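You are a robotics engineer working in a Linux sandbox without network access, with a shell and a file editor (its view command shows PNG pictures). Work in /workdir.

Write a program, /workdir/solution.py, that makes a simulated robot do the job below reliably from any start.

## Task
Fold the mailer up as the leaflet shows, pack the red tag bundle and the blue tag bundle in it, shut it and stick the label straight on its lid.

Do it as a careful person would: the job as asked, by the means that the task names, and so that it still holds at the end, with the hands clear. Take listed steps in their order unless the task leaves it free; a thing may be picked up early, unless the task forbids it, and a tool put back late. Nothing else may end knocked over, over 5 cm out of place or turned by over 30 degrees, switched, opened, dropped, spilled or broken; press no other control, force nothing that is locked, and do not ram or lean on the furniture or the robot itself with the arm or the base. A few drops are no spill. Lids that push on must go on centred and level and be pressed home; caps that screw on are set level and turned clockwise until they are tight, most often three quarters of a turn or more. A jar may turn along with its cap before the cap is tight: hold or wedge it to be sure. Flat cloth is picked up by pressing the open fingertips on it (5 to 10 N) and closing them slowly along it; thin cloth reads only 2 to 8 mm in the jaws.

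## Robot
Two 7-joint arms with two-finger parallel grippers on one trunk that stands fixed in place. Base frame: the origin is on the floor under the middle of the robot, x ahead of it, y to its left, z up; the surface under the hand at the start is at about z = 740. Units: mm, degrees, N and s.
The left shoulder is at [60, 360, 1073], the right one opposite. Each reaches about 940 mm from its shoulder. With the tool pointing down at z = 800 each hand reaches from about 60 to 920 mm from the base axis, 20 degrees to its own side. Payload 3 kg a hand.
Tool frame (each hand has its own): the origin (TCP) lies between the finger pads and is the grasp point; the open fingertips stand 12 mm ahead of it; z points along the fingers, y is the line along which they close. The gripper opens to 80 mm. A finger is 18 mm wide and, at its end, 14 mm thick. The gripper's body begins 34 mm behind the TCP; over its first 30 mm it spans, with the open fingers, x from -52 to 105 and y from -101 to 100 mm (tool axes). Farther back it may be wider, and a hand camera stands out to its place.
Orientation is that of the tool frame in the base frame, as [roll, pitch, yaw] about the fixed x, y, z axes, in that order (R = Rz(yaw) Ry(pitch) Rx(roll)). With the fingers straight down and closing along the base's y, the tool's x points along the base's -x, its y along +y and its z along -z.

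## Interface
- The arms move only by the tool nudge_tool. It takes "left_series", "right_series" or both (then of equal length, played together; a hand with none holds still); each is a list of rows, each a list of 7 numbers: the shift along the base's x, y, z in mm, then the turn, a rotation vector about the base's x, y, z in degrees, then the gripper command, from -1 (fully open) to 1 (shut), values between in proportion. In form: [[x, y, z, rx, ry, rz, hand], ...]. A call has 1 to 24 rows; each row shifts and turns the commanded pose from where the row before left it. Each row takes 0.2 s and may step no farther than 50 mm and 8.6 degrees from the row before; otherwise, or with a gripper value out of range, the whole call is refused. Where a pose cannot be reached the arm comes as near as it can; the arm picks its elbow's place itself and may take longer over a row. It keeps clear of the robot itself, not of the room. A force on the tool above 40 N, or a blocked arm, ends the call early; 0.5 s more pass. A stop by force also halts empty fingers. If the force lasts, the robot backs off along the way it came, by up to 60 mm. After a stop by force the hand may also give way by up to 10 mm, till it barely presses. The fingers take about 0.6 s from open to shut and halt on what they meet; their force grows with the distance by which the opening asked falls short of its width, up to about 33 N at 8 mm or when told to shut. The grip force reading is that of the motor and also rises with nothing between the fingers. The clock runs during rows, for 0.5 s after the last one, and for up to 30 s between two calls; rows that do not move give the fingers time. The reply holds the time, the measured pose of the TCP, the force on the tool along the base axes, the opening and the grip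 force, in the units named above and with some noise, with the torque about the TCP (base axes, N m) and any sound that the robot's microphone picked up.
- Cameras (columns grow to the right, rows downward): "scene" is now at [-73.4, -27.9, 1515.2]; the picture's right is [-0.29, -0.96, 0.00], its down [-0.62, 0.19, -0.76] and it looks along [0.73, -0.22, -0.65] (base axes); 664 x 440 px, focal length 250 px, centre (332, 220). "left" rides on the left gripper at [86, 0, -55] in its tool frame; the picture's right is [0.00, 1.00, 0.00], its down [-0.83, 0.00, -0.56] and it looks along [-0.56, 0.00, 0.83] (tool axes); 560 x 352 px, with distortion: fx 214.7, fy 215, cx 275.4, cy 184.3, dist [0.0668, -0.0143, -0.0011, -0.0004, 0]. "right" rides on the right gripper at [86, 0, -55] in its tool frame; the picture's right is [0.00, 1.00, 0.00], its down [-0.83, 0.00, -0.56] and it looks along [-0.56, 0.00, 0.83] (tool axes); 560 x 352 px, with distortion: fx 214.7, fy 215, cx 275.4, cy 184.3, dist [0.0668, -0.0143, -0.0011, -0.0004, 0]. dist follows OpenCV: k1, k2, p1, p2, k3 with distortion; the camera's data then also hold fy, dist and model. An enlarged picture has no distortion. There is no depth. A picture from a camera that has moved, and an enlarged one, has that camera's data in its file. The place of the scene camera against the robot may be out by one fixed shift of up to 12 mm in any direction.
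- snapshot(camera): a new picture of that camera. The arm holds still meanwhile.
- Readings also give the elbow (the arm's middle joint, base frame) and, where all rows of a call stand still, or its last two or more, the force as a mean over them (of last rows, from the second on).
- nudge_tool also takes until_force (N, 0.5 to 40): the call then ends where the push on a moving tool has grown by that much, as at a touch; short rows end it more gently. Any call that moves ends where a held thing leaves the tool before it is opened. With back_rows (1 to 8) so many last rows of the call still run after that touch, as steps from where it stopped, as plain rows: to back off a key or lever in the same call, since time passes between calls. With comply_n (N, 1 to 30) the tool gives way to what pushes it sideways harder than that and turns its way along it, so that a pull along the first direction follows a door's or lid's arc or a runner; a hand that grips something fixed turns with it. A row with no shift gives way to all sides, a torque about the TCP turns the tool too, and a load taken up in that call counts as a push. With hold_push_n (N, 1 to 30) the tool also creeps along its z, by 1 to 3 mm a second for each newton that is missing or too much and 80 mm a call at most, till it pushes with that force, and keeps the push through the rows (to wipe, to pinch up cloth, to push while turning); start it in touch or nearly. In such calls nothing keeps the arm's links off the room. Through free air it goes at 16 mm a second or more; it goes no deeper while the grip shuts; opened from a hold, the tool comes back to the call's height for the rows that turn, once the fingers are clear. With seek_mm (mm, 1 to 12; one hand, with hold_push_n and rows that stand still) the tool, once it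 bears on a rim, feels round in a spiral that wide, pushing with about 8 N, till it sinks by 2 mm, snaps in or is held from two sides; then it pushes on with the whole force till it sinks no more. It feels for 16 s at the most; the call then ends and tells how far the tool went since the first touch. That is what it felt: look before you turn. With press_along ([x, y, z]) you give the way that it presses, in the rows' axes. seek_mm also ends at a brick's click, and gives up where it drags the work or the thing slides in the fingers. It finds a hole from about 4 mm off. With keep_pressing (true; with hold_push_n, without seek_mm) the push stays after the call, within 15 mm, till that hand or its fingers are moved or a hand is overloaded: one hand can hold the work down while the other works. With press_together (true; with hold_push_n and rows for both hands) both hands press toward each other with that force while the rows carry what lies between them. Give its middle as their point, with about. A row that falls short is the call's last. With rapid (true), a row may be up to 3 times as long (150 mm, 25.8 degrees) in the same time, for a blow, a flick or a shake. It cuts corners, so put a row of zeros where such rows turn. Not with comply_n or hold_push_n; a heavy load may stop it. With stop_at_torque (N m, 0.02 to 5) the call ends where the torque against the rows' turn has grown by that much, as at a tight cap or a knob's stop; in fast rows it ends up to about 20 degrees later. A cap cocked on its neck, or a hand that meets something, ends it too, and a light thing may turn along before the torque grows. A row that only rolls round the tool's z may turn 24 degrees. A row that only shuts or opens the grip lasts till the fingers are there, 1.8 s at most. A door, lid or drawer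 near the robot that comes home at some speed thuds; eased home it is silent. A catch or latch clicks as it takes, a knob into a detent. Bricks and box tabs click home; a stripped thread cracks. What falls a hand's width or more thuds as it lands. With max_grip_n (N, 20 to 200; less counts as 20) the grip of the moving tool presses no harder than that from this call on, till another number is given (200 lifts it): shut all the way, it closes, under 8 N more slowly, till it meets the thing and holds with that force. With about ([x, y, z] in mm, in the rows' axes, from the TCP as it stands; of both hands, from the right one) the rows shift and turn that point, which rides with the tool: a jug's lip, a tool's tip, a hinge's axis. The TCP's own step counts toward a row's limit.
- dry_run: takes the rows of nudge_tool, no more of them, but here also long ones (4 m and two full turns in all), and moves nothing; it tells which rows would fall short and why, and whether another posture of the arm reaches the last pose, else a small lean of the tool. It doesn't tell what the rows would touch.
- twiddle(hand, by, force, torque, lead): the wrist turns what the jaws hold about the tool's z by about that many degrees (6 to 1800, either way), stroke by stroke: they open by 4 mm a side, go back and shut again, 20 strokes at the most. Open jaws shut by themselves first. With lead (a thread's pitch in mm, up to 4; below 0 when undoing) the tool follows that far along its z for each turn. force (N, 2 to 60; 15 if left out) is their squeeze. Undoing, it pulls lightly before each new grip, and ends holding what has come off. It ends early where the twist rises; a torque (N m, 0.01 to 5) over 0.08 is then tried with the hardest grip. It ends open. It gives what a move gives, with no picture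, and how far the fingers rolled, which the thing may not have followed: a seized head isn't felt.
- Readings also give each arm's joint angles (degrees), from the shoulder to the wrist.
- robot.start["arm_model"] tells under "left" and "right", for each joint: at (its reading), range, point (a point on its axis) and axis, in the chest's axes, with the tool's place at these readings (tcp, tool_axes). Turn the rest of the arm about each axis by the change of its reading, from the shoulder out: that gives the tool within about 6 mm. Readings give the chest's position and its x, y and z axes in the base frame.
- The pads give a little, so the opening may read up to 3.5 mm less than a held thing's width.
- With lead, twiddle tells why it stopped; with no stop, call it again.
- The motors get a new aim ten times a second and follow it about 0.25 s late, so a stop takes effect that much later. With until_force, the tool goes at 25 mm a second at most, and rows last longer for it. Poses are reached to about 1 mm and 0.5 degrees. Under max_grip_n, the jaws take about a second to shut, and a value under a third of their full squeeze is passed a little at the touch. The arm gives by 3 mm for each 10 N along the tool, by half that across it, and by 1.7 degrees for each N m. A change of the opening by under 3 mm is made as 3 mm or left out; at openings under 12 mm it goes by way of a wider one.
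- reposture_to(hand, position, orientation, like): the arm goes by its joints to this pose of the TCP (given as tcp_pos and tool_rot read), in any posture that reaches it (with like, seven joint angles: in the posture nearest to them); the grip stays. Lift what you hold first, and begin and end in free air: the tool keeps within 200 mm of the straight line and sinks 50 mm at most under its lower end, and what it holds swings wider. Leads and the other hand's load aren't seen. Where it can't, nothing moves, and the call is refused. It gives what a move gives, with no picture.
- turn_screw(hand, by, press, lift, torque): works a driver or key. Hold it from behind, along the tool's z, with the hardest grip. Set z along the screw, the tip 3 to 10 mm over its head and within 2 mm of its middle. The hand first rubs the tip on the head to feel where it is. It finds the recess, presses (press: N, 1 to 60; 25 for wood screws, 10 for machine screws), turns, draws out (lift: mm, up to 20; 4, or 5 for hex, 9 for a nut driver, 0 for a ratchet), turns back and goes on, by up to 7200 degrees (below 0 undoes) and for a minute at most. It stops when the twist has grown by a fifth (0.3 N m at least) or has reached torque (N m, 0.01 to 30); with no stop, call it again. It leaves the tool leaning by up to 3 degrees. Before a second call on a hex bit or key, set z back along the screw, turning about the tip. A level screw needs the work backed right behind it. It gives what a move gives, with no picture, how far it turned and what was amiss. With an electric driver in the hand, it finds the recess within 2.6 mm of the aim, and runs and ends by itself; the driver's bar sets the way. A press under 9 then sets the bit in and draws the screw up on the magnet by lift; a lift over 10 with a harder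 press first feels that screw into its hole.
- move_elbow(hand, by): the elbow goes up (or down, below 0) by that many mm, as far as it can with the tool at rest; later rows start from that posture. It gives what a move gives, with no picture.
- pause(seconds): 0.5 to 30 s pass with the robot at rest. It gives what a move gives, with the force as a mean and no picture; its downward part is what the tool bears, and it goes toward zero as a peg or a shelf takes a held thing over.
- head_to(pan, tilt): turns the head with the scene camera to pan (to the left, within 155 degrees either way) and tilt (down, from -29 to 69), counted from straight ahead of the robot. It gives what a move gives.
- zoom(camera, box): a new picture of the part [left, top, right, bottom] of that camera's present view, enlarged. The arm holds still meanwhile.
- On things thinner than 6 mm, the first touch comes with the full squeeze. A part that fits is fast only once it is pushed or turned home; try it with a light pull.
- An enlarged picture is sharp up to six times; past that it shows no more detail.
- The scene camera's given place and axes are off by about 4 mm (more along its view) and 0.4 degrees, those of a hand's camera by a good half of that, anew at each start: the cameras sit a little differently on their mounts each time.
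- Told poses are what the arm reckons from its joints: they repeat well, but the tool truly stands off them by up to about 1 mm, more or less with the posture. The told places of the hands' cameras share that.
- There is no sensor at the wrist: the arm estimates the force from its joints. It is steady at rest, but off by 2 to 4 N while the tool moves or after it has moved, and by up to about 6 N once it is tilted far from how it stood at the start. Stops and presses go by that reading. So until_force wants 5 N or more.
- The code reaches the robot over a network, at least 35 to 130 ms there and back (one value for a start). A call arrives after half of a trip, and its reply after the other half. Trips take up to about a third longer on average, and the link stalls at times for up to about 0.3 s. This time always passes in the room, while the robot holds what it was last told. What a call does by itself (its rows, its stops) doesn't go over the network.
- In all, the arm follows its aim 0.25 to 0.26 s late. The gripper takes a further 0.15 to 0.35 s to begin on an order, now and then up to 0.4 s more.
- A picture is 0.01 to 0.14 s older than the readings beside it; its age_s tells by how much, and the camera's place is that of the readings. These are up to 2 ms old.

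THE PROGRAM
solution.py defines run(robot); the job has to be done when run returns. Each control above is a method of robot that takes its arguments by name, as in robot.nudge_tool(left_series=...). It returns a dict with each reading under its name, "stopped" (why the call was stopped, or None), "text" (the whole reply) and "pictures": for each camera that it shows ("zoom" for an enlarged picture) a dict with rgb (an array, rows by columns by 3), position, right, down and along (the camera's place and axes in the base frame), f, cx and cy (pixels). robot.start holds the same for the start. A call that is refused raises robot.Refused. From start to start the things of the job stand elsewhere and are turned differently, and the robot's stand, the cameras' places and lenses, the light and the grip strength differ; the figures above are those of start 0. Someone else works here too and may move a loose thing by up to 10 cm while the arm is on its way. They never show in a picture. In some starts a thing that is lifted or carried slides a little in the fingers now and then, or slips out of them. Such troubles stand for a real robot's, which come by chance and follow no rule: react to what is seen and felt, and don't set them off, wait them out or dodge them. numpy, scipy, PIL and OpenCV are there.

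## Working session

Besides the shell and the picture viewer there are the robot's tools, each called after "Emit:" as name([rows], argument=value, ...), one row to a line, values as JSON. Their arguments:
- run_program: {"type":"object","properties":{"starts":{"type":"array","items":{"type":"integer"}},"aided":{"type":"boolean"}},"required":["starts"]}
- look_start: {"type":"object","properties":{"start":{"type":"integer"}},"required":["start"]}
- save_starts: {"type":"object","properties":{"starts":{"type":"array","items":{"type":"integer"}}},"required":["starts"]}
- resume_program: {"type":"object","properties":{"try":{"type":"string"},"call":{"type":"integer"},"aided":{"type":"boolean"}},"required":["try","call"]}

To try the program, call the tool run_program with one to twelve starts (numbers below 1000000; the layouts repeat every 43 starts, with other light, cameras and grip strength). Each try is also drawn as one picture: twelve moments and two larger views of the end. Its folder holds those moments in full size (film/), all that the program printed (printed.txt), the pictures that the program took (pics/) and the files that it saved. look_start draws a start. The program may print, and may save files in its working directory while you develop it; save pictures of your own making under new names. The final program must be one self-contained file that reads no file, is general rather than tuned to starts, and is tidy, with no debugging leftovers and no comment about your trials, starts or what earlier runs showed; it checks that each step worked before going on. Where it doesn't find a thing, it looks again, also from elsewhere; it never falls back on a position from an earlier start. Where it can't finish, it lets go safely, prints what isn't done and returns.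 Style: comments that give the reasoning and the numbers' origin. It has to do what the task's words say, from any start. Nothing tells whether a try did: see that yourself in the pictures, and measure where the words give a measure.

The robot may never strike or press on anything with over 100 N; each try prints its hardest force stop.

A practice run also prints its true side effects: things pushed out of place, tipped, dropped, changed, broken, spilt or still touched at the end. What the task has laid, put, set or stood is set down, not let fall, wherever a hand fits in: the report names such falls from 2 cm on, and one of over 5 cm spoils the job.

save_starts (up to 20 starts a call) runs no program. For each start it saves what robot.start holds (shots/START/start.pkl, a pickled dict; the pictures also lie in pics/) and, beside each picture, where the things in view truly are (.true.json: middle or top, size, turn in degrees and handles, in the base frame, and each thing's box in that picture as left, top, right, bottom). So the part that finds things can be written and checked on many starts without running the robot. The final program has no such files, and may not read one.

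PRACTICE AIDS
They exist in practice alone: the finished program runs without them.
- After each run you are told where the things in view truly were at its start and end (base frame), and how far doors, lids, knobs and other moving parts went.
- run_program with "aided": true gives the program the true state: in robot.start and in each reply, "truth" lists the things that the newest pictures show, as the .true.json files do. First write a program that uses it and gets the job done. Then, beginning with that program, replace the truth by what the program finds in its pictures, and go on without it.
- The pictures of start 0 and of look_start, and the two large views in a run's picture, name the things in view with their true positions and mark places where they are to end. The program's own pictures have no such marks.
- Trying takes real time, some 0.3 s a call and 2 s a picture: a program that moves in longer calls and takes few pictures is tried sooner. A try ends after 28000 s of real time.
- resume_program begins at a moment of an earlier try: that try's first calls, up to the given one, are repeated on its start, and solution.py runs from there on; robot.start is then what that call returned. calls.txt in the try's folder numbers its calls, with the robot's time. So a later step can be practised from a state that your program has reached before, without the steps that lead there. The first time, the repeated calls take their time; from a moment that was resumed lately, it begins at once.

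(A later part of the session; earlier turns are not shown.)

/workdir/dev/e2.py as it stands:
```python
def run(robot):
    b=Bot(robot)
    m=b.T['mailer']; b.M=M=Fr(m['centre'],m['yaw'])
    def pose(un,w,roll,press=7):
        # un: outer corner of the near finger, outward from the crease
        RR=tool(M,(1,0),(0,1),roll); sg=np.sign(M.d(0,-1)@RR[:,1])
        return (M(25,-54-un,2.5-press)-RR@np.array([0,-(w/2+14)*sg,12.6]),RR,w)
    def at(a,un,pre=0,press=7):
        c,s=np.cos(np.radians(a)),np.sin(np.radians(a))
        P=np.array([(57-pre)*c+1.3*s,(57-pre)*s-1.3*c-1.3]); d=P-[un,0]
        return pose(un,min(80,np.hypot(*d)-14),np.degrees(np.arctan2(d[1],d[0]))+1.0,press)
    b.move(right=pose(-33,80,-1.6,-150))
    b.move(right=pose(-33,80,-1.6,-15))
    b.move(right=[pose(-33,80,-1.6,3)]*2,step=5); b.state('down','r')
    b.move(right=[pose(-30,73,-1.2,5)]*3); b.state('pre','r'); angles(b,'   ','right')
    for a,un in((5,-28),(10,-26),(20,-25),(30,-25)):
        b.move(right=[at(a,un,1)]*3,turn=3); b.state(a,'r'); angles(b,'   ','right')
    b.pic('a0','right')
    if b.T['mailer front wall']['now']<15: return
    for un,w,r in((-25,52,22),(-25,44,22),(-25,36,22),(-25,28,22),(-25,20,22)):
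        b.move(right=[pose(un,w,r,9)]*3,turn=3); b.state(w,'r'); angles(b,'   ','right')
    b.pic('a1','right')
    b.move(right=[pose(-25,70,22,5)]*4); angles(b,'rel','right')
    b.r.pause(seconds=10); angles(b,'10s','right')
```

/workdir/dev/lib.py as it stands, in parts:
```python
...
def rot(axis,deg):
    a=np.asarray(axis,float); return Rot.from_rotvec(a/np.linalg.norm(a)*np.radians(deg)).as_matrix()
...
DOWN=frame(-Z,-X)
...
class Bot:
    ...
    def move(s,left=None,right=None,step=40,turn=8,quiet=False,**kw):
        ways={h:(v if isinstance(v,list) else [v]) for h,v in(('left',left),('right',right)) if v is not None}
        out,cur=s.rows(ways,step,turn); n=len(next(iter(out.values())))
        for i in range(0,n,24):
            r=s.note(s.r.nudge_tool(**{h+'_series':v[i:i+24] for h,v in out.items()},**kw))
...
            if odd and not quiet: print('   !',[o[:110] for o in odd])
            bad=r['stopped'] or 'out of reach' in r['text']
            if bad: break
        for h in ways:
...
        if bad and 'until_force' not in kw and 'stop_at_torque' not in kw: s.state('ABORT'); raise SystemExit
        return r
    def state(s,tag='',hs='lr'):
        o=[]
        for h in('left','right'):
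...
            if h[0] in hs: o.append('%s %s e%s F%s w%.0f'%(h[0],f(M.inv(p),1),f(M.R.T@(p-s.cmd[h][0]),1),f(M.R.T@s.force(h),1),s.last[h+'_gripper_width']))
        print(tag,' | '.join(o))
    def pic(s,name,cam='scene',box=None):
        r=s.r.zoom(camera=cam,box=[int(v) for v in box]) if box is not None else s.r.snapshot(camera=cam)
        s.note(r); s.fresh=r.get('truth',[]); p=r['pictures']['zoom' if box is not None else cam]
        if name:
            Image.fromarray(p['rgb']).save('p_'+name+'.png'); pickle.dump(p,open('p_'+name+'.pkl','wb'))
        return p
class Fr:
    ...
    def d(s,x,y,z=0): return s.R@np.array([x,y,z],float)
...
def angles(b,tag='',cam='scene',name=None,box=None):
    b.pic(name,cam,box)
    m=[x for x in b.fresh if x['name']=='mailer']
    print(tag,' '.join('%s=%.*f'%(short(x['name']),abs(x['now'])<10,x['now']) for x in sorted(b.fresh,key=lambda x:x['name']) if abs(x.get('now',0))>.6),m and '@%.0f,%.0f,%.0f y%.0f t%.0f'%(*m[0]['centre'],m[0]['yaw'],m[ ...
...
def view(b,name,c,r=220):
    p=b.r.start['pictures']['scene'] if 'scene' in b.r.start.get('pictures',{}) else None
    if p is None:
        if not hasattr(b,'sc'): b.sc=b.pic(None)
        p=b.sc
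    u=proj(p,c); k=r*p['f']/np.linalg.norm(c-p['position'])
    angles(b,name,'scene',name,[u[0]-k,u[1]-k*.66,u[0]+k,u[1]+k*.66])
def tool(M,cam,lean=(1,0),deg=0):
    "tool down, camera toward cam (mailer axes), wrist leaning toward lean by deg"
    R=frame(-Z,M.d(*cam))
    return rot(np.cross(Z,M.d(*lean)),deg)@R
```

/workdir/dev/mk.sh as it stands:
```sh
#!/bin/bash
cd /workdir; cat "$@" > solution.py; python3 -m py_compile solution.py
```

```bash
cd /workdir; python3 - <<'E'
s=open('dev/lib.py').read()
s=s.replace("[o[:110] for o in odd]","[o[:110 if 'as was asked' in o else 500] for o in odd]").replace("F%s w%.0f'","F%s w%.1f g%.0f'").replace("s.last[h+'_gripper_width']))\n        print","s.last[h+'_gripper_width'],s.last[h+'_gripper_force']))\n        print")
open('dev/lib.py','w').write(s)
s=open('dev/e2.py').read()
s=s.replace("((5,-28),(10,-26),(20,-25),(30,-25))","((5,-28),(10,-26),(13,-26),(16,-26),(20,-25),(25,-25),(30,-25))").replace("[at(a,un,1)]*3,turn=3","[at(a,un,1,6)]*3,turn=1")
open('dev/e2.py','w').write(s)
E
dev/mk.sh dev/lib.py dev/e2.py
```

```text
(no output)
```

Emit:
run_program(starts=[9], aided=true)

```text
start 9: the program ran to its end; ended at 21 s after 20 calls; force stops 0; side effects: order box is still touched; picture: runs/020_start9/film.png
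truly, at the start (base frame, mm): mailer middle [561.0, -145.0, 741.0], turned -88.0 degrees; red tag bundle middle [630.0, 182.0, 748.0], turned -117.0 degrees; mailer inside top [565.0, -145.0, 743.0], turned -88.0 degrees; blue tag bundle middle [755.0, 134.0, 748.0], turned -159.0 degrees; label middle [728.0, -439.0, 815.0], turned -119.0 degrees; mailer right back ear middle [646.0, -251.0, 741.0], turned to 0.0 degrees (shut 90.0, open 0.0); mailer right wall top middle [566.0, -294.0, 741.0], turned to 0.0 degrees (shut 90.0, open 0.0); mailer right inner wall middle [567.0, -326.0, 741.0], turned to 0.0 degrees (shut 90.0, open 0.0); mailer right outer wall middle [565.0, -262.0, 741.0], turned to -0.0 degrees (shut 90.0, open 0.0); mailer right lid wing middle [728.0, -238.0, 741.0], turned to 0.0 degrees (shut 90.0, open 0.0); mailer right front ear middle [483.0, -257.0, 741.0], turned to -0.0 degrees (shut 90.0, open 0.0); mailer back wall middle [644.0, -143.0, 741.0], turned to -0.0 degrees (shut 90.0, open 0.0); label feeder middle [764.0, -458.0, 777.0], turned -119.0 degrees; mailer lid middle [724.0, -140.0, 741.0], turned to -0.0 degrees (shut 90.0, open 0.0); mailer left inner wall middle [555.0, 35.0, 741.0], turned to 0.0 degrees (shut 90.0, open 0.0); mailer front wall middle [479.0, -148.0, 741.0], turned to 0.0 degrees (shut 90.0, open 0.0)
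truly, at the end (base frame, mm): mailer middle [562.0, -145.0, 741.0], turned -88.0 degrees; red tag bundle middle [630.0, 182.0, 748.0], turned -117.0 degrees; mailer inside top [566.0, -145.0, 743.0], turned -88.0 degrees; blue tag bundle middle [755.0, 134.0, 748.0], turned -159.0 degrees; label middle [728.0, -439.0, 815.0], turned -119.0 degrees; mailer front wall middle [479.0, -148.0, 742.0], turned to 0.1 degrees (shut 90.0, open 0.0); mailer right front ear middle [484.0, -256.0, 742.0], turned to 0.0 degrees (shut 90.0, open 0.0); mailer right outer wall middle [565.0, -262.0, 742.0], turned to 0.0 degrees (shut 90.0, open 0.0); mailer left front ear middle [477.0, -39.0, 742.0], turned to 0.0 degrees (shut 90.0, open 0.0); mailer right wall top middle [566.0, -294.0, 742.0], turned to -0.0 degrees (shut 90.0, open 0.0); mailer back wall middle [644.0, -142.0, 742.0], turned to 0.0 degrees (shut 90.0, open 0.0); mailer left outer wall middle [558.0, -28.0, 742.0], turned to 0.0 degrees (shut 90.0, open 0.0); mailer right inner wall middle [567.0, -325.0, 742.0], turned to -0.0 degrees (shut 90.0, open 0.0); mailer right back ear middle [646.0, -251.0, 742.0], turned to 0.0 degrees (shut 90.0, open 0.0); mailer left wall top middle [557.0, 4.0, 742.0], turned to -0.0 degrees (shut 90.0, open 0.0); mailer left back ear middle [639.0, -34.0, 742.0], turned to 0.0 degrees (shut 90.0, open 0.0)
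truly, parts that move: mailer right back ear turns from 90 (shut) to 0 (open) degrees: 0 at the start, 0 to 0 on the way, 0 at the end; mailer right wall top turns from 90 (shut) to 0 (open) degrees: 0 at the start, 0 to 0 on the way, -0 at the end; mailer right inner wall turns from 90 (shut) to 0 (open) degrees: 0 at the start, 0 to 0 on the way, -0 at the end; mailer right outer wall turns from 90 (shut) to 0 (open) degrees: -0 at the start, -0 to -0 on the way, 0 at the end; mailer right lid wing turns from 90 (shut) to 0 (open) degrees: 0 at the start, 0 to 0 on the way, 0 at the end; mailer right front ear turns from 90 (shut) to 0 (open) degrees: -0 at the start, -0 to -0 on the way, 0 at the end; mailer back wall turns from 90 (shut) to 0 (open) degrees: -0 at the start, -0 to -0 on the way, 0 at the end; mailer lid turns from 90 (shut) to 0 (open) degrees: -0 at the start, -0 to -0 on the way, -0 at the end
down r 24.7,-75.6,14.0 e-0.3,-0.3,3.4 F1.9,-3.3,11.6 w79.7 g0
pre r 24.3,-74.9,14.1 e-0.7,-0.1,5.1 F0.1,-3.0,14.0 w73.4 g3
     @561,-145,741 y-88 t0
5 r 24.2,-73.3,16.3 e-0.8,1.1,5.0 F0.5,-3.5,14.3 w72.7 g10
    FW=4.1 @561,-145,741 y-88 t0
10 r 24.0,-73.1,18.6 e-1.0,1.2,4.6 F0.9,-1.2,12.2 w69.1 g5
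    FW=7.7 @562,-145,741 y-88 t0
13 r 24.1,-71.6,19.8 e-0.9,1.9,4.1 F1.4,0.3,9.1 w67.6 g0
     @562,-145,741 y-88 t0
16 r 24.4,-71.0,21.6 e-0.6,1.7,4.3 F2.8,0.2,12.0 w67.4 g0
     @562,-145,741 y-88 t0
20 r 24.2,-69.9,23.9 e-0.8,2.0,4.6 F0.7,-0.8,11.2 w67.3 g0
     @562,-145,741 y-88 t0
25 r 24.1,-67.8,26.2 e-0.9,2.3,4.4 F0.7,2.1,11.4 w64.1 g0
     @562,-145,741 y-88 t0
30 r 24.4,-66.0,28.6 e-0.6,2.1,4.4 F1.0,-0.3,13.1 w63.8 g0
     @562,-145,741 y-88 t0
```

```bash
cd /workdir; cat runs/013_start9/calls.txt | tr '\n' ';'; cat > dev/e3.py <<'E'
def run(robot):
    b=Bot(robot); angles(b,'s','left')
    m=b.T['mailer']; b.M=M=Fr(m['centre'],m['yaw'])
    b.move(left=(M(-100,0,200),tool(M,(-1,0))))
    RL=rot(M.d(-1,0),16)@tool(M,(-1,0),(-1,0),15)
    def arc(a):
        c,s=np.cos(np.radians(a)),np.sin(np.radians(a))
        roll=np.interp(a,[0,60,100],[30,30,0])
        RR=tool(M,(1,0),(0,-1),roll); sg=np.sign(M.d(0,-1)@RR[:,1])
        ov=np.interp(a,[0,30,60],[9,9,11])
        if a<60: P=M(50,-54-57*c-1.3*s,1.3+57*s-1.3*c)+RR[:,2]*ov
        else: P=M(50,-54-46*c-1.3*s,1.3+46*s-1.3*c)
        return (P-RR@np.array([0,30*sg,12]),RR,60)
    p,RR,_=arc(0)
    b.move(left=(M(-50,0,100),RL,0),right=(p+[0,0,120],RR,60))
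    b.move(left=(M(-50,0,30),),right=(p+M.d(0,-6,0),))
    b.move(left=[(M(-50,0,9),)]*3,step=5); b.state('ready')
    last=0
    def to(a):
        nonlocal last
        b.move(right=[arc(x) for x in np.linspace(last,a,int(abs(a-last)//6)+2)[1:]]+[(None,)]*3); last=a
        b.state(a,'r'); angles(b,'   ','right')
    for a in (5,15,30,45,5,70,20,90,30,110,50,130,60): to(a)
    b.r.pause(seconds=30); angles(b,'30s','right')
    view(b,'a1',M(0,0,30))
E
dev/mk.sh dev/lib.py dev/e3.py
```

```text
1 3.0 s nudge_tool;2 4.6 s nudge_tool;3 6.7 s nudge_tool;4 7.9 s nudge_tool;5 8.9 s nudge_tool;6 9.1 s snapshot;7 10.1 s nudge_tool;8 10.2 s snapshot;9 11.5 s nudge_tool;10 11.6 s snapshot;11 13.5 s nudge_tool;12 13.6 s snapshot;13 16.2 s nudge_tool;14 16.4 s snapshot;15 16.5 s zoom;16 18.1 s nudge_tool;17 18.2 s snapshot;18 21.3 s nudge_tool;19 22.9 s nudge_tool;20 24.6 s nudge_tool;21 27.6 s nudge_tool;22 28.6 s nudge_tool;23 28.8 s snapshot;24 29.8 s nudge_tool;25 31.7 s nudge_tool;26 34.7 s nudge_tool;27 35.8 s nudge_tool;28 35.9 s snapshot;29 37.1 s nudge_tool;30 39.2 s nudge_tool;31 40.8 s nudge_tool;32 41.9 s nudge_tool;33 42.0 s snapshot;34 45.0 s nudge_tool;35 50.6 s nudge_tool;
```

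Emit:
resume_program(try="013_start9", call=32, aided=true)

```text
start 9: the program ran to its end; ended at 123 s after 35 calls; force stops 0; side effects: order box is still touched; picture: runs/021_start9/film.png
truly, at the start (base frame, mm): mailer middle [561.0, -145.0, 741.0], turned -88.0 degrees; red tag bundle middle [630.0, 182.0, 748.0], turned -117.0 degrees; mailer inside top [565.0, -145.0, 743.0], turned -88.0 degrees; blue tag bundle middle [755.0, 134.0, 748.0], turned -159.0 degrees; label middle [728.0, -439.0, 815.0], turned -119.0 degrees; mailer right back ear middle [646.0, -251.0, 741.0], turned to 0.0 degrees (shut 90.0, open 0.0); mailer right wall top middle [566.0, -294.0, 741.0], turned to 0.0 degrees (shut 90.0, open 0.0); mailer right inner wall middle [567.0, -326.0, 741.0], turned to 0.0 degrees (shut 90.0, open 0.0); mailer right outer wall middle [565.0, -262.0, 741.0], turned to -0.0 degrees (shut 90.0, open 0.0); mailer right lid wing middle [728.0, -238.0, 741.0], turned to 0.0 degrees (shut 90.0, open 0.0); mailer right front ear middle [483.0, -257.0, 741.0], turned to -0.0 degrees (shut 90.0, open 0.0); mailer back wall middle [644.0, -143.0, 741.0], turned to -0.0 degrees (shut 90.0, open 0.0); label feeder middle [764.0, -458.0, 777.0], turned -119.0 degrees; mailer lid middle [724.0, -140.0, 741.0], turned to -0.0 degrees (shut 90.0, open 0.0); mailer left inner wall middle [555.0, 35.0, 741.0], turned to 0.0 degrees (shut 90.0, open 0.0); mailer front wall middle [479.0, -148.0, 741.0], turned to 0.0 degrees (shut 90.0, open 0.0)
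truly, at the end (base frame, mm): mailer middle [515.0, -147.0, 741.0], turned -87.0 degrees; red tag bundle middle [630.0, 182.0, 748.0], turned -117.0 degrees; mailer inside top [519.0, -147.0, 743.0], turned -87.0 degrees; blue tag bundle middle [755.0, 134.0, 748.0], turned -159.0 degrees; label middle [728.0, -439.0, 815.0], turned -119.0 degrees; mailer left outer wall middle [509.0, -30.0, 742.0], turned to 0.0 degrees (shut 90.0, open 0.0); mailer front wall middle [432.0, -151.0, 741.0], turned to -0.0 degrees (shut 90.0, open 0.0); mailer right front ear middle [438.0, -259.0, 742.0], turned to 0.0 degrees (shut 90.0, open 0.0); mailer back wall middle [597.0, -144.0, 741.0], turned to 0.0 degrees (shut 90.0, open 0.0); mailer left front ear middle [429.0, -43.0, 742.0], turned to 0.0 degrees (shut 90.0, open 0.0); mailer left wall top middle [508.0, 1.0, 742.0], turned to -0.0 degrees (shut 90.0, open 0.0); mailer left back ear middle [591.0, -35.0, 742.0], turned to 0.0 degrees (shut 90.0, open 0.0); mailer right outer wall middle [520.0, -264.0, 742.0], turned to 0.3 degrees (shut 90.0, open 0.0); mailer left inner wall middle [506.0, 33.0, 742.0], turned to -0.0 degrees (shut 90.0, open 0.0); mailer right wall top middle [521.0, -296.0, 742.0], turned to -0.3 degrees (shut 90.0, open 0.0); mailer right inner wall middle [523.0, -327.0, 742.0], turned to -0.3 degrees (shut 90.0, open 0.0)
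truly, parts that move: mailer right back ear turns from 90 (shut) to 0 (open) degrees: 0 at the start, 0 to 0 on the way, 0 at the end; mailer right wall top turns from 90 (shut) to 0 (open) degrees: 0 at the start, -0.4 to 8.4 on the way, -0.3 at the end; mailer right inner wall turns from 90 (shut) to 0 (open) degrees: 0 at the start, -0.4 to 7.8 on the way, -0.3 at the end; mailer right outer wall turns from 90 (shut) to 0 (open) degrees: -0 at the start, -0 to 8.2 on the way, 0.3 at the end; mailer right lid wing turns from 90 (shut) to 0 (open) degrees: 0 at the start, 0 to 0 on the way, 0 at the end; mailer right front ear turns from 90 (shut) to 0 (open) degrees: -0 at the start, -0 to -0 on the way, 0 at the end; mailer back wall turns from 90 (shut) to 0 (open) degrees: -0 at the start, -0 to -0 on the way, 0 at the end; mailer lid turns from 90 (shut) to 0 (open) degrees: -0 at the start, -0 to -0 on the way, 0 at the end
s  @510,-146,741 y-89 t0
ready l -49.4,-0.2,17.0 e0.6,-0.2,8.0 F-4.7,-5.6,20.1 w0.0 g31 | r 50.4,-93.9,17.4 e0.4,-1.4,-0.2 F1.5,1.0,0.8 w60.2 g0
5 r 50.7,-87.8,22.5 e0.7,-1.4,-0.1 F0.9,-2.5,-0.5 w60.6 g1
    FW=1.1 @510,-146,741 y-89 t0
15 r 50.4,-85.8,31.9 e0.4,-0.9,-0.5 F1.3,0.9,-3.8 w60.5 g1
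    FW=8.7 @512,-147,741 y-89 t0
30 r 50.9,-80.3,46.0 e0.9,-0.8,-0.3 F-1.2,1.8,-0.7 w60.2 g0
     @515,-147,741 y-87 t0
45 r 50.8,-71.5,57.4 e0.8,-1.3,-0.0 F-0.3,1.9,-2.4 w60.2 g0
     @515,-147,741 y-87 t0
5 r 50.1,-87.1,22.8 e0.1,-0.7,0.2 F0.2,1.2,0.6 w60.2 g0
     @515,-147,741 y-87 t0
70 r 50.1,-48.5,66.3 e0.1,-0.7,-0.3 F0.5,2.1,0.3 w60.2 g0
     @515,-147,741 y-87 t0
20 r 50.4,-84.0,37.2 e0.4,-0.5,0.0 F0.5,1.1,-0.3 w60.2 g0
     @515,-147,741 y-87 t0
90 r 50.5,-27.9,62.6 e0.5,-0.8,-0.5 F1.1,-1.0,2.0 w60.2 g0
     @515,-147,741 y-87 t0
30 r 50.2,-80.0,45.9 e0.2,-0.5,-0.4 F0.9,1.5,2.1 w60.2 g0
     @515,-147,741 y-87 t0
110 r 50.7,-10.3,57.0 e0.7,-0.8,0.0 F1.7,-1.6,0.2 w60.2 g0
     @515,-147,741 y-87 t0
50 r 51.1,-67.1,60.4 e1.1,-0.6,-0.2 F-0.6,1.0,0.7 w60.2 g0
     @515,-147,741 y-87 t0
130 r 50.8,3.8,49.8 e0.8,-0.8,0.4 F-0.6,-0.9,2.8 w60.2 g0
     @515,-147,741 y-87 t0
60 r 51.0,-59.2,66.2 e1.0,-1.1,0.3 F-0.8,1.6,0.4 w60.2 g0
     @515,-147,741 y-87 t0
30s  @515,-147,741 y-87 t0
a1  @515,-147,741 y-87 t0
```

```bash
cd /workdir; cat > dev/e3.py <<'E'
def run(robot):
    b=Bot(robot); angles(b,'s','left')
    m=b.T['mailer']; b.M=M=Fr(m['centre'],m['yaw'])
    b.move(left=(M(-300,0,250),DOWN))
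    def pose(un,w,roll,press=7):
        RR=tool(M,(1,0),(0,1),roll); sg=np.sign(M.d(0,-1)@RR[:,1])
        k=14 if roll>0 else 0
        return (M(25,-54-un-14+k,2.5-press)-RR@np.array([0,-(w/2+k)*sg,12.3]),RR,w)
    b.move(right=pose(-33,80,-6,-150))
    b.move(right=pose(-33,80,-6,-15))
    b.move(right=[pose(-33,80,-6,7)]*2,step=3); b.state('down','r')
    for w,r in((73,-6),(70,-2),(67,2),(64,6),(61,11),(57,17),(52,22),(44,22),(36,22),(28,22),(20,22)):
        b.move(right=[pose(-33,w,r,7)]*2,turn=2); b.state((w,r),'r'); angles(b,'   ','right')
        if r>10 and b.T['mailer front wall']['now']<5: return
    b.pic('a1','right')
    b.move(right=[pose(-33,70,22,5)]*4); angles(b,'rel','right')
    b.r.pause(seconds=10); angles(b,'10s','right')
E
dev/mk.sh dev/lib.py dev/e3.py
```

```text
(no output)
```

Emit:
resume_program(try="013_start9", call=32, aided=true)

```text
start 9: the program ran to its end; ended at 54 s after 8 calls; force stops 1, the hardest at 40 N; side effects: order box is still touched; picture: runs/022_start9/film.png
truly, at the start (base frame, mm): mailer middle [561.0, -145.0, 741.0], turned -88.0 degrees; red tag bundle middle [630.0, 182.0, 748.0], turned -117.0 degrees; mailer inside top [565.0, -145.0, 743.0], turned -88.0 degrees; blue tag bundle middle [755.0, 134.0, 748.0], turned -159.0 degrees; label middle [728.0, -439.0, 815.0], turned -119.0 degrees; mailer right back ear middle [646.0, -251.0, 741.0], turned to 0.0 degrees (shut 90.0, open 0.0); mailer right wall top middle [566.0, -294.0, 741.0], turned to 0.0 degrees (shut 90.0, open 0.0); mailer right inner wall middle [567.0, -326.0, 741.0], turned to 0.0 degrees (shut 90.0, open 0.0); mailer right outer wall middle [565.0, -262.0, 741.0], turned to -0.0 degrees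 (shut 90.0, open 0.0); mailer right lid wing middle [728.0, -238.0, 741.0], turned to 0.0 degrees (shut 90.0, open 0.0); mailer right front ear middle [483.0, -257.0, 741.0], turned to -0.0 degrees (shut 90.0, open 0.0); mailer back wall middle [644.0, -143.0, 741.0], turned to -0.0 degrees (shut 90.0, open 0.0); label feeder middle [764.0, -458.0, 777.0], turned -119.0 degrees; mailer lid middle [724.0, -140.0, 741.0], turned to -0.0 degrees (shut 90.0, open 0.0); mailer left inner wall middle [555.0, 35.0, 741.0], turned to 0.0 degrees (shut 90.0, open 0.0); mailer front wall middle [479.0, -148.0, 741.0], turned to 0.0 degrees (shut 90.0, open 0.0)
truly, at the end (base frame, mm): mailer middle [516.0, -145.0, 741.0], turned -90.0 degrees; red tag bundle middle [630.0, 182.0, 748.0], turned -117.0 degrees; mailer inside top [520.0, -145.0, 743.0], turned -90.0 degrees; blue tag bundle middle [755.0, 134.0, 748.0], turned -159.0 degrees; mailer front wall middle [434.0, -146.0, 742.0], turned to 0.8 degrees (shut 90.0, open 0.0); mailer right front ear middle [436.0, -255.0, 742.0], turned to 0.0 degrees (shut 90.0, open 0.0); mailer right outer wall middle [517.0, -262.0, 742.0], turned to 0.3 degrees (shut 90.0, open 0.0); mailer left front ear middle [434.0, -38.0, 742.0], turned to 0.0 degrees (shut 90.0, open 0.0); mailer right wall top middle [517.0, -294.0, 742.0], turned to -0.3 degrees (shut 90.0, open 0.0); mailer back wall middle [598.0, -145.0, 741.0], turned to -0.0 degrees (shut 90.0, open 0.0); mailer left outer wall middle [515.0, -28.0, 742.0], turned to 0.0 degrees (shut 90.0, open 0.0); mailer right inner wall middle [517.0, -326.0, 742.0], turned to -0.3 degrees (shut 90.0, open 0.0); mailer right back ear middle [598.0, -253.0, 742.0], turned to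 0.0 degrees (shut 90.0, open 0.0); mailer left wall top middle [515.0, 3.0, 742.0], turned to 0.0 degrees (shut 90.0, open 0.0); mailer left back ear middle [596.0, -36.0, 742.0], turned to 0.1 degrees (shut 90.0, open 0.0); mailer left inner wall middle [514.0, 35.0, 742.0], turned to 0.0 degrees (shut 90.0, open 0.0)
truly, parts that move: mailer right back ear turns from 90 (shut) to 0 (open) degrees: 0 at the start, 0 to 0 on the way, 0 at the end; mailer right wall top turns from 90 (shut) to 0 (open) degrees: 0 at the start, -0.3 to 0 on the way, -0.3 at the end; mailer right inner wall turns from 90 (shut) to 0 (open) degrees: 0 at the start, -0.3 to 0 on the way, -0.3 at the end; mailer right outer wall turns from 90 (shut) to 0 (open) degrees: -0 at the start, -0 to 0.3 on the way, 0.3 at the end; mailer right lid wing turns from 90 (shut) to 0 (open) degrees: 0 at the start, 0 to 0 on the way, 0 at the end; mailer right front ear turns from 90 (shut) to 0 (open) degrees: -0 at the start, -0 to -0 on the way, 0 at the end; mailer back wall turns from 90 (shut) to 0 (open) degrees: -0 at the start, -0 to -0 on the way, -0 at the end; mailer lid turns from 90 (shut) to 0 (open) degrees: -0 at the start, -0 to -0 on the way, 0 at the end
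s  @510,-146,741 y-89 t0
down r 25.7,-75.3,9.9 e0.7,0.8,6.3 F2.8,-3.3,15.8 w79.8 g0
(73, -6) r 24.9,-71.9,10.5 e-0.1,0.6,6.6 F3.2,-3.2,17.3 w74.6 g8
     @512,-145,741 y-90 t0
   ! ['stopped in row 2 (right hand): the force on the tool passed its limit at 40 N (the readings are from after the stop); the commanded pose is now the measured one']
ABORT l -299.3,0.1,249.4 e0.7,0.1,-0.6 F-1.5,-0.7,2.3 w80.0 g0 | r 25.9,-71.4,10.6 e0.0,0.0,0.0 F0.8,0.3,0.6 w80.0 g0
```

```bash
cd /workdir; ls; ls dev runs; cat dev/lib.py; cat dev/mk.sh; cat dev/mont.py
```

```text
__pycache__
dev
pics
runs
shots
solution.py
start0
t.png
t0.png
t1.png
t2.png
tab.py
dev:
a1.py
a2.py
e1.py
e2.py
e3.py
geo.py
lib.py
mk.sh
mont.py
util.py

runs:
002_start1
005_start0
006_start0
007_start9
008_start9
009_start9
010_start9
011_start9
012_start9
013_start9
014_start9
015_start9
016_start9
017_start9
018_start9
019_start9
020_start9
021_start9
022_start9
import numpy as np, cv2, pickle, math
from PIL import Image
from scipy.spatial.transform import Rotation as Rot
np.set_printoptions(precision=1,suppress=True,linewidth=160)
def rot(axis,deg):
    a=np.asarray(axis,float); return Rot.from_rotvec(a/np.linalg.norm(a)*np.radians(deg)).as_matrix()
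X,Y,Z=np.eye(3)
def frame(z,x):
    z=np.asarray(z,float); z=z/np.linalg.norm(z); x=np.asarray(x,float); x=x-z*(x@z); x/=np.linalg.norm(x)
    return np.column_stack([x,np.cross(z,x),z])
DOWN=frame(-Z,-X)
def gcmd(w): return float(np.clip(1-w/40,-1,1))
class Bot:
    def __init__(s,robot):
        s.r=robot; s.last=robot.start; s.T={}; s.n=0
        s.cmd={h:s.pose(h) for h in('left','right')}
        s.w={h:(0 if s.last[h+'_gripper_width']<8 else s.last[h+'_gripper_width']) for h in('left','right')}
        s.note(robot.start)
    def note(s,r):
        if 'left_tcp_pos' in r: s.last=r
        for x in r.get('truth',[]): s.T[x['name']]=x
        return r
    def pose(s,h):
        return np.array(s.last[h+'_tcp_pos'],float),Rot.from_euler('xyz',s.last[h+'_tool_rot'],degrees=True).as_matrix()
    def force(s,h): return np.array(s.last[h+'_wrist_force'])
    def rows(s,ways,step=40,turn=8):
        hs=list(ways); cur={h:(*s.cmd[h],s.w[h]) for h in hs}; out={h:[] for h in hs}
        for k in range(max(len(v) for v in ways.values())):
            d={}; n=1
            for h in hs:
                t=ways[h][min(k,len(ways[h])-1)]
                p=cur[h][0] if t[0] is None else np.array(t[0],float); R=cur[h][1] if len(t)<2 or t[1] is None else t[1]; w=cur[h][2] if len(t)<3 or t[2] is None else t[2]
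                dp=p-cur[h][0]; dr=np.degrees(Rot.from_matrix(R@cur[h][1].T).as_rotvec())
                n=max(n,math.ceil(np.linalg.norm(dp)/step-1e-6),math.ceil(np.linalg.norm(dr)/turn-1e-6)); d[h]=(dp,dr,w); cur[h]=(p,R,w)
            for h in hs: out[h]+=[[*map(float,d[h][0]/n),*map(float,d[h][1]/n),gcmd(d[h][2])]]*n
        return out,cur
    def move(s,left=None,right=None,step=40,turn=8,quiet=False,**kw):
        ways={h:(v if isinstance(v,list) else [v]) for h,v in(('left',left),('right',right)) if v is not None}
        out,cur=s.rows(ways,step,turn); n=len(next(iter(out.values())))
        for i in range(0,n,24):
            r=s.note(s.r.nudge_tool(**{h+'_series':v[i:i+24] for h,v in out.items()},**kw))
            odd=[l for l in r['text'].split('\n') if not any(l.startswith(a) for a in('time_s','stops so far','left_','right_','chest','head','left joints','right joints'))]
            if odd and not quiet: print('   !',[o[:110 if 'as was asked' in o else 500] for o in odd])
            bad=r['stopped'] or 'out of reach' in r['text']
            if bad: break
        for h in ways:
            s.w[h]=cur[h][2]; s.cmd[h]=cur[h][:2] if not bad else s.pose(h)
        if bad and 'until_force' not in kw and 'stop_at_torque' not in kw: s.state('ABORT'); raise SystemExit
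        return r
    def state(s,tag='',hs='lr'):
        o=[]
        for h in('left','right'):
            p,R=s.pose(h); M=getattr(s,'M',None) or Fr([0,0],0); f=lambda v,n=0:','.join('%.*f'%(n,x) for x in v)
            if h[0] in hs: o.append('%s %s e%s F%s w%.1f g%.0f'%(h[0],f(M.inv(p),1),f(M.R.T@(p-s.cmd[h][0]),1),f(M.R.T@s.force(h),1),s.last[h+'_gripper_width'],s.last[h+'_gripper_force']))
        print(tag,' | '.join(o))
    def pic(s,name,cam='scene',box=None):
        r=s.r.zoom(camera=cam,box=[int(v) for v in box]) if box is not None else s.r.snapshot(camera=cam)
        s.note(r); s.fresh=r.get('truth',[]); p=r['pictures']['zoom' if box is not None else cam]
        if name:
            Image.fromarray(p['rgb']).save('p_'+name+'.png'); pickle.dump(p,open('p_'+name+'.pkl','wb'))
        return p
class Fr:
    def __init__(s,c,yaw): s.c=np.array([c[0],c[1],740.]); s.R=rot(Z,yaw); s.yaw=yaw
    def __call__(s,x,y,z): return s.c+s.R@np.array([x,y,z],float)
    def d(s,x,y,z=0): return s.R@np.array([x,y,z],float)
    def inv(s,p): return s.R.T@(np.asarray(p)-s.c)
def short(n): return ''.join(w[0] for w in n.split()[1:]).upper()
def angles(b,tag='',cam='scene',name=None,box=None):
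    b.pic(name,cam,box)
    m=[x for x in b.fresh if x['name']=='mailer']
    print(tag,' '.join('%s=%.*f'%(short(x['name']),abs(x['now'])<10,x['now']) for x in sorted(b.fresh,key=lambda x:x['name']) if abs(x.get('now',0))>.6),m and '@%.0f,%.0f,%.0f y%.0f t%.0f'%(*m[0]['centre'],m[0]['yaw'],m[0]['tilt']))
def proj(p,Xw):
    d=np.asarray(Xw,float)-p['position']; z=d@p['along']
    return np.stack([p['cx']+p['f']*(d@p['right'])/z,p['cy']+p['f']*(d@p['down'])/z],-1)
def view(b,name,c,r=220):
    p=b.r.start['pictures']['scene'] if 'scene' in b.r.start.get('pictures',{}) else None
    if p is None:
        if not hasattr(b,'sc'): b.sc=b.pic(None)
        p=b.sc
    u=proj(p,c); k=r*p['f']/np.linalg.norm(c-p['position'])
    angles(b,name,'scene',name,[u[0]-k,u[1]-k*.66,u[0]+k,u[1]+k*.66])
def tool(M,cam,lean=(1,0),deg=0):
    "tool down, camera toward cam (mailer axes), wrist leaning toward lean by deg"
    R=frame(-Z,M.d(*cam))
    return rot(np.cross(Z,M.d(*lean)),deg)@R
#!/bin/bash
cd /workdir; cat "$@" > solution.py; python3 -m py_compile solution.py
import sys,glob,os
from PIL import Image,ImageDraw
# mont.py run cols scale names...
run=sorted(glob.glob(f'/workdir/runs/{sys.argv[1]}*'))[-1]; cols=int(sys.argv[2]); sc=float(sys.argv[3])
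names=sys.argv[4:]
fs=[]
for n in names: fs+=sorted(glob.glob(f'{run}/p_{n}.png'))
ims=[Image.open(f) for f in fs]
w=int(max(i.width for i in ims)*sc); h=int(max(i.height for i in ims)*sc)
W=Image.new('RGB',(w*cols,h*((len(ims)+cols-1)//cols)))
for k,(i,f) in enumerate(zip(ims,fs)):
    i=i.resize((int(i.width*sc),int(i.height*sc)),Image.LANCZOS); ImageDraw.Draw(i).text((4,2),os.path.basename(f)[2:-4],fill=(255,255,0)); W.paste(i,(w*(k%cols),h*(k//cols)))
W.save('/workdir/t.png')
```

```bash
cd /workdir; cat dev/e2.py; echo ------; cat dev/e3.py; echo -----; cat dev/util.py; cat tab.py
```

```text
def run(robot):
    b=Bot(robot)
    m=b.T['mailer']; b.M=M=Fr(m['centre'],m['yaw'])
    def pose(un,w,roll,press=7):
        # un: outer corner of the near finger, outward from the crease
        RR=tool(M,(1,0),(0,1),roll); sg=np.sign(M.d(0,-1)@RR[:,1])
        return (M(25,-54-un,2.5-press)-RR@np.array([0,-(w/2+14)*sg,12.6]),RR,w)
    def at(a,un,pre=0,press=7):
        c,s=np.cos(np.radians(a)),np.sin(np.radians(a))
        P=np.array([(57-pre)*c+1.3*s,(57-pre)*s-1.3*c-1.3]); d=P-[un,0]
        return pose(un,min(80,np.hypot(*d)-14),np.degrees(np.arctan2(d[1],d[0]))+1.0,press)
    b.move(right=pose(-33,80,-1.6,-150))
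    b.move(right=pose(-33,80,-1.6,-15))
    b.move(right=[pose(-33,80,-1.6,3)]*2,step=5); b.state('down','r')
    b.move(right=[pose(-30,73,-1.2,5)]*3); b.state('pre','r'); angles(b,'   ','right')
    for a,un in((5,-28),(10,-26),(13,-26),(16,-26),(20,-25),(25,-25),(30,-25)):
        b.move(right=[at(a,un,1,6)]*3,turn=1); b.state(a,'r'); angles(b,'   ','right')
    b.pic('a0','right')
    if b.T['mailer front wall']['now']<15: return
    for un,w,r in((-25,52,22),(-25,44,22),(-25,36,22),(-25,28,22),(-25,20,22)):
        b.move(right=[pose(un,w,r,9)]*3,turn=3); b.state(w,'r'); angles(b,'   ','right')
    b.pic('a1','right')
    b.move(right=[pose(-25,70,22,5)]*4); angles(b,'rel','right')
    b.r.pause(seconds=10); angles(b,'10s','right')
------
def run(robot):
    b=Bot(robot); angles(b,'s','left')
    m=b.T['mailer']; b.M=M=Fr(m['centre'],m['yaw'])
    b.move(left=(M(-300,0,250),DOWN))
    def pose(un,w,roll,press=7):
        RR=tool(M,(1,0),(0,1),roll); sg=np.sign(M.d(0,-1)@RR[:,1])
        k=14 if roll>0 else 0
        return (M(25,-54-un-14+k,2.5-press)-RR@np.array([0,-(w/2+k)*sg,12.3]),RR,w)
    b.move(right=pose(-33,80,-6,-150))
    b.move(right=pose(-33,80,-6,-15))
    b.move(right=[pose(-33,80,-6,7)]*2,step=3); b.state('down','r')
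    for w,r in((73,-6),(70,-2),(67,2),(64,6),(61,11),(57,17),(52,22),(44,22),(36,22),(28,22),(20,22)):
        b.move(right=[pose(-33,w,r,7)]*2,turn=2); b.state((w,r),'r'); angles(b,'   ','right')
        if r>10 and b.T['mailer front wall']['now']<5: return
    b.pic('a1','right')
    b.move(right=[pose(-33,70,22,5)]*4); angles(b,'rel','right')
    b.r.pause(seconds=10); angles(b,'10s','right')
-----
import json,pickle,numpy as np,cv2
from PIL import Image
def truth(s):
    T={}
    for c in ['scene','right','left']:
        d=json.load(open(f'/workdir/shots/{s}/pics/000_{c}.true.json'))
        for k,v in d.items():
            if isinstance(v,list):
                for x in v: T[x['name']]=x
    return T
def start(s): return pickle.load(open(f'/workdir/shots/{s}/start.pkl','rb'))
def loadpic(path):
    d=json.load(open(path.replace('.png','.json')))
    for k in('position','right','down','along','dist'):
        if k in d: d[k]=np.array(d[k],float)
    d['rgb']=np.array(Image.open(path).convert('RGB')); return d
def project(p,X):
    d=np.asarray(X,float)-p['position']
    z=d@p['along']; zz=np.where(z>1,z,np.nan); x=d@p['right']/zz; y=d@p['down']/zz
    if p.get('dist') is not None:
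        k1,k2,p1,p2,k3=p['dist']; r2=x*x+y*y; r2=np.where(r2<3.2,r2,np.nan); g=1+k1*r2+k2*r2*r2+k3*r2**3
        x,y=x*g+2*p1*x*y+p2*(r2+2*x*x),y*g+p1*(r2+2*y*y)+2*p2*x*y
    return np.stack([p['cx']+p['f']*x,p['cy']+p.get('fy',p['f'])*y],-1)
def plane(p,o,u,v,w,h):
    J,I=np.meshgrid(np.arange(w),np.arange(h))
    X=np.array(o,float)+J[...,None]*np.array(u,float)+I[...,None]*np.array(v,float)
    uv=np.nan_to_num(project(p,X),nan=-10).astype(np.float32)
    return cv2.remap(p['rgb'],uv[...,0],uv[...,1],cv2.INTER_LINEAR)
import json,pickle,numpy as np
for s in range(45):
    T={}
    for c in ['scene','right','left']:
        d=json.load(open(f'shots/{s}/pics/000_{c}.true.json'))
        for k,v in d.items():
            if isinstance(v,list):
                for x in v: T[x['name']]=x
    st=pickle.load(open(f'shots/{s}/start.pkl','rb'))
    def f(n):
        x=T.get(n)
        if not x: return '-'
        return '%4d %4d %3d y%4d'%(*x['centre'],x['yaw'])
    print(s,'M',f('mailer'),T['mailer']['size'],'R',f('red tag bundle'),'B',f('blue tag bundle'),'L',f('label'),T.get('label',{}).get('size'),'F',f('label feeder'),T.get('red tag bundle',{}).get('size'), len(T))
    if s==0: names=set(T)
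    names|=set(T)
print(names)
```

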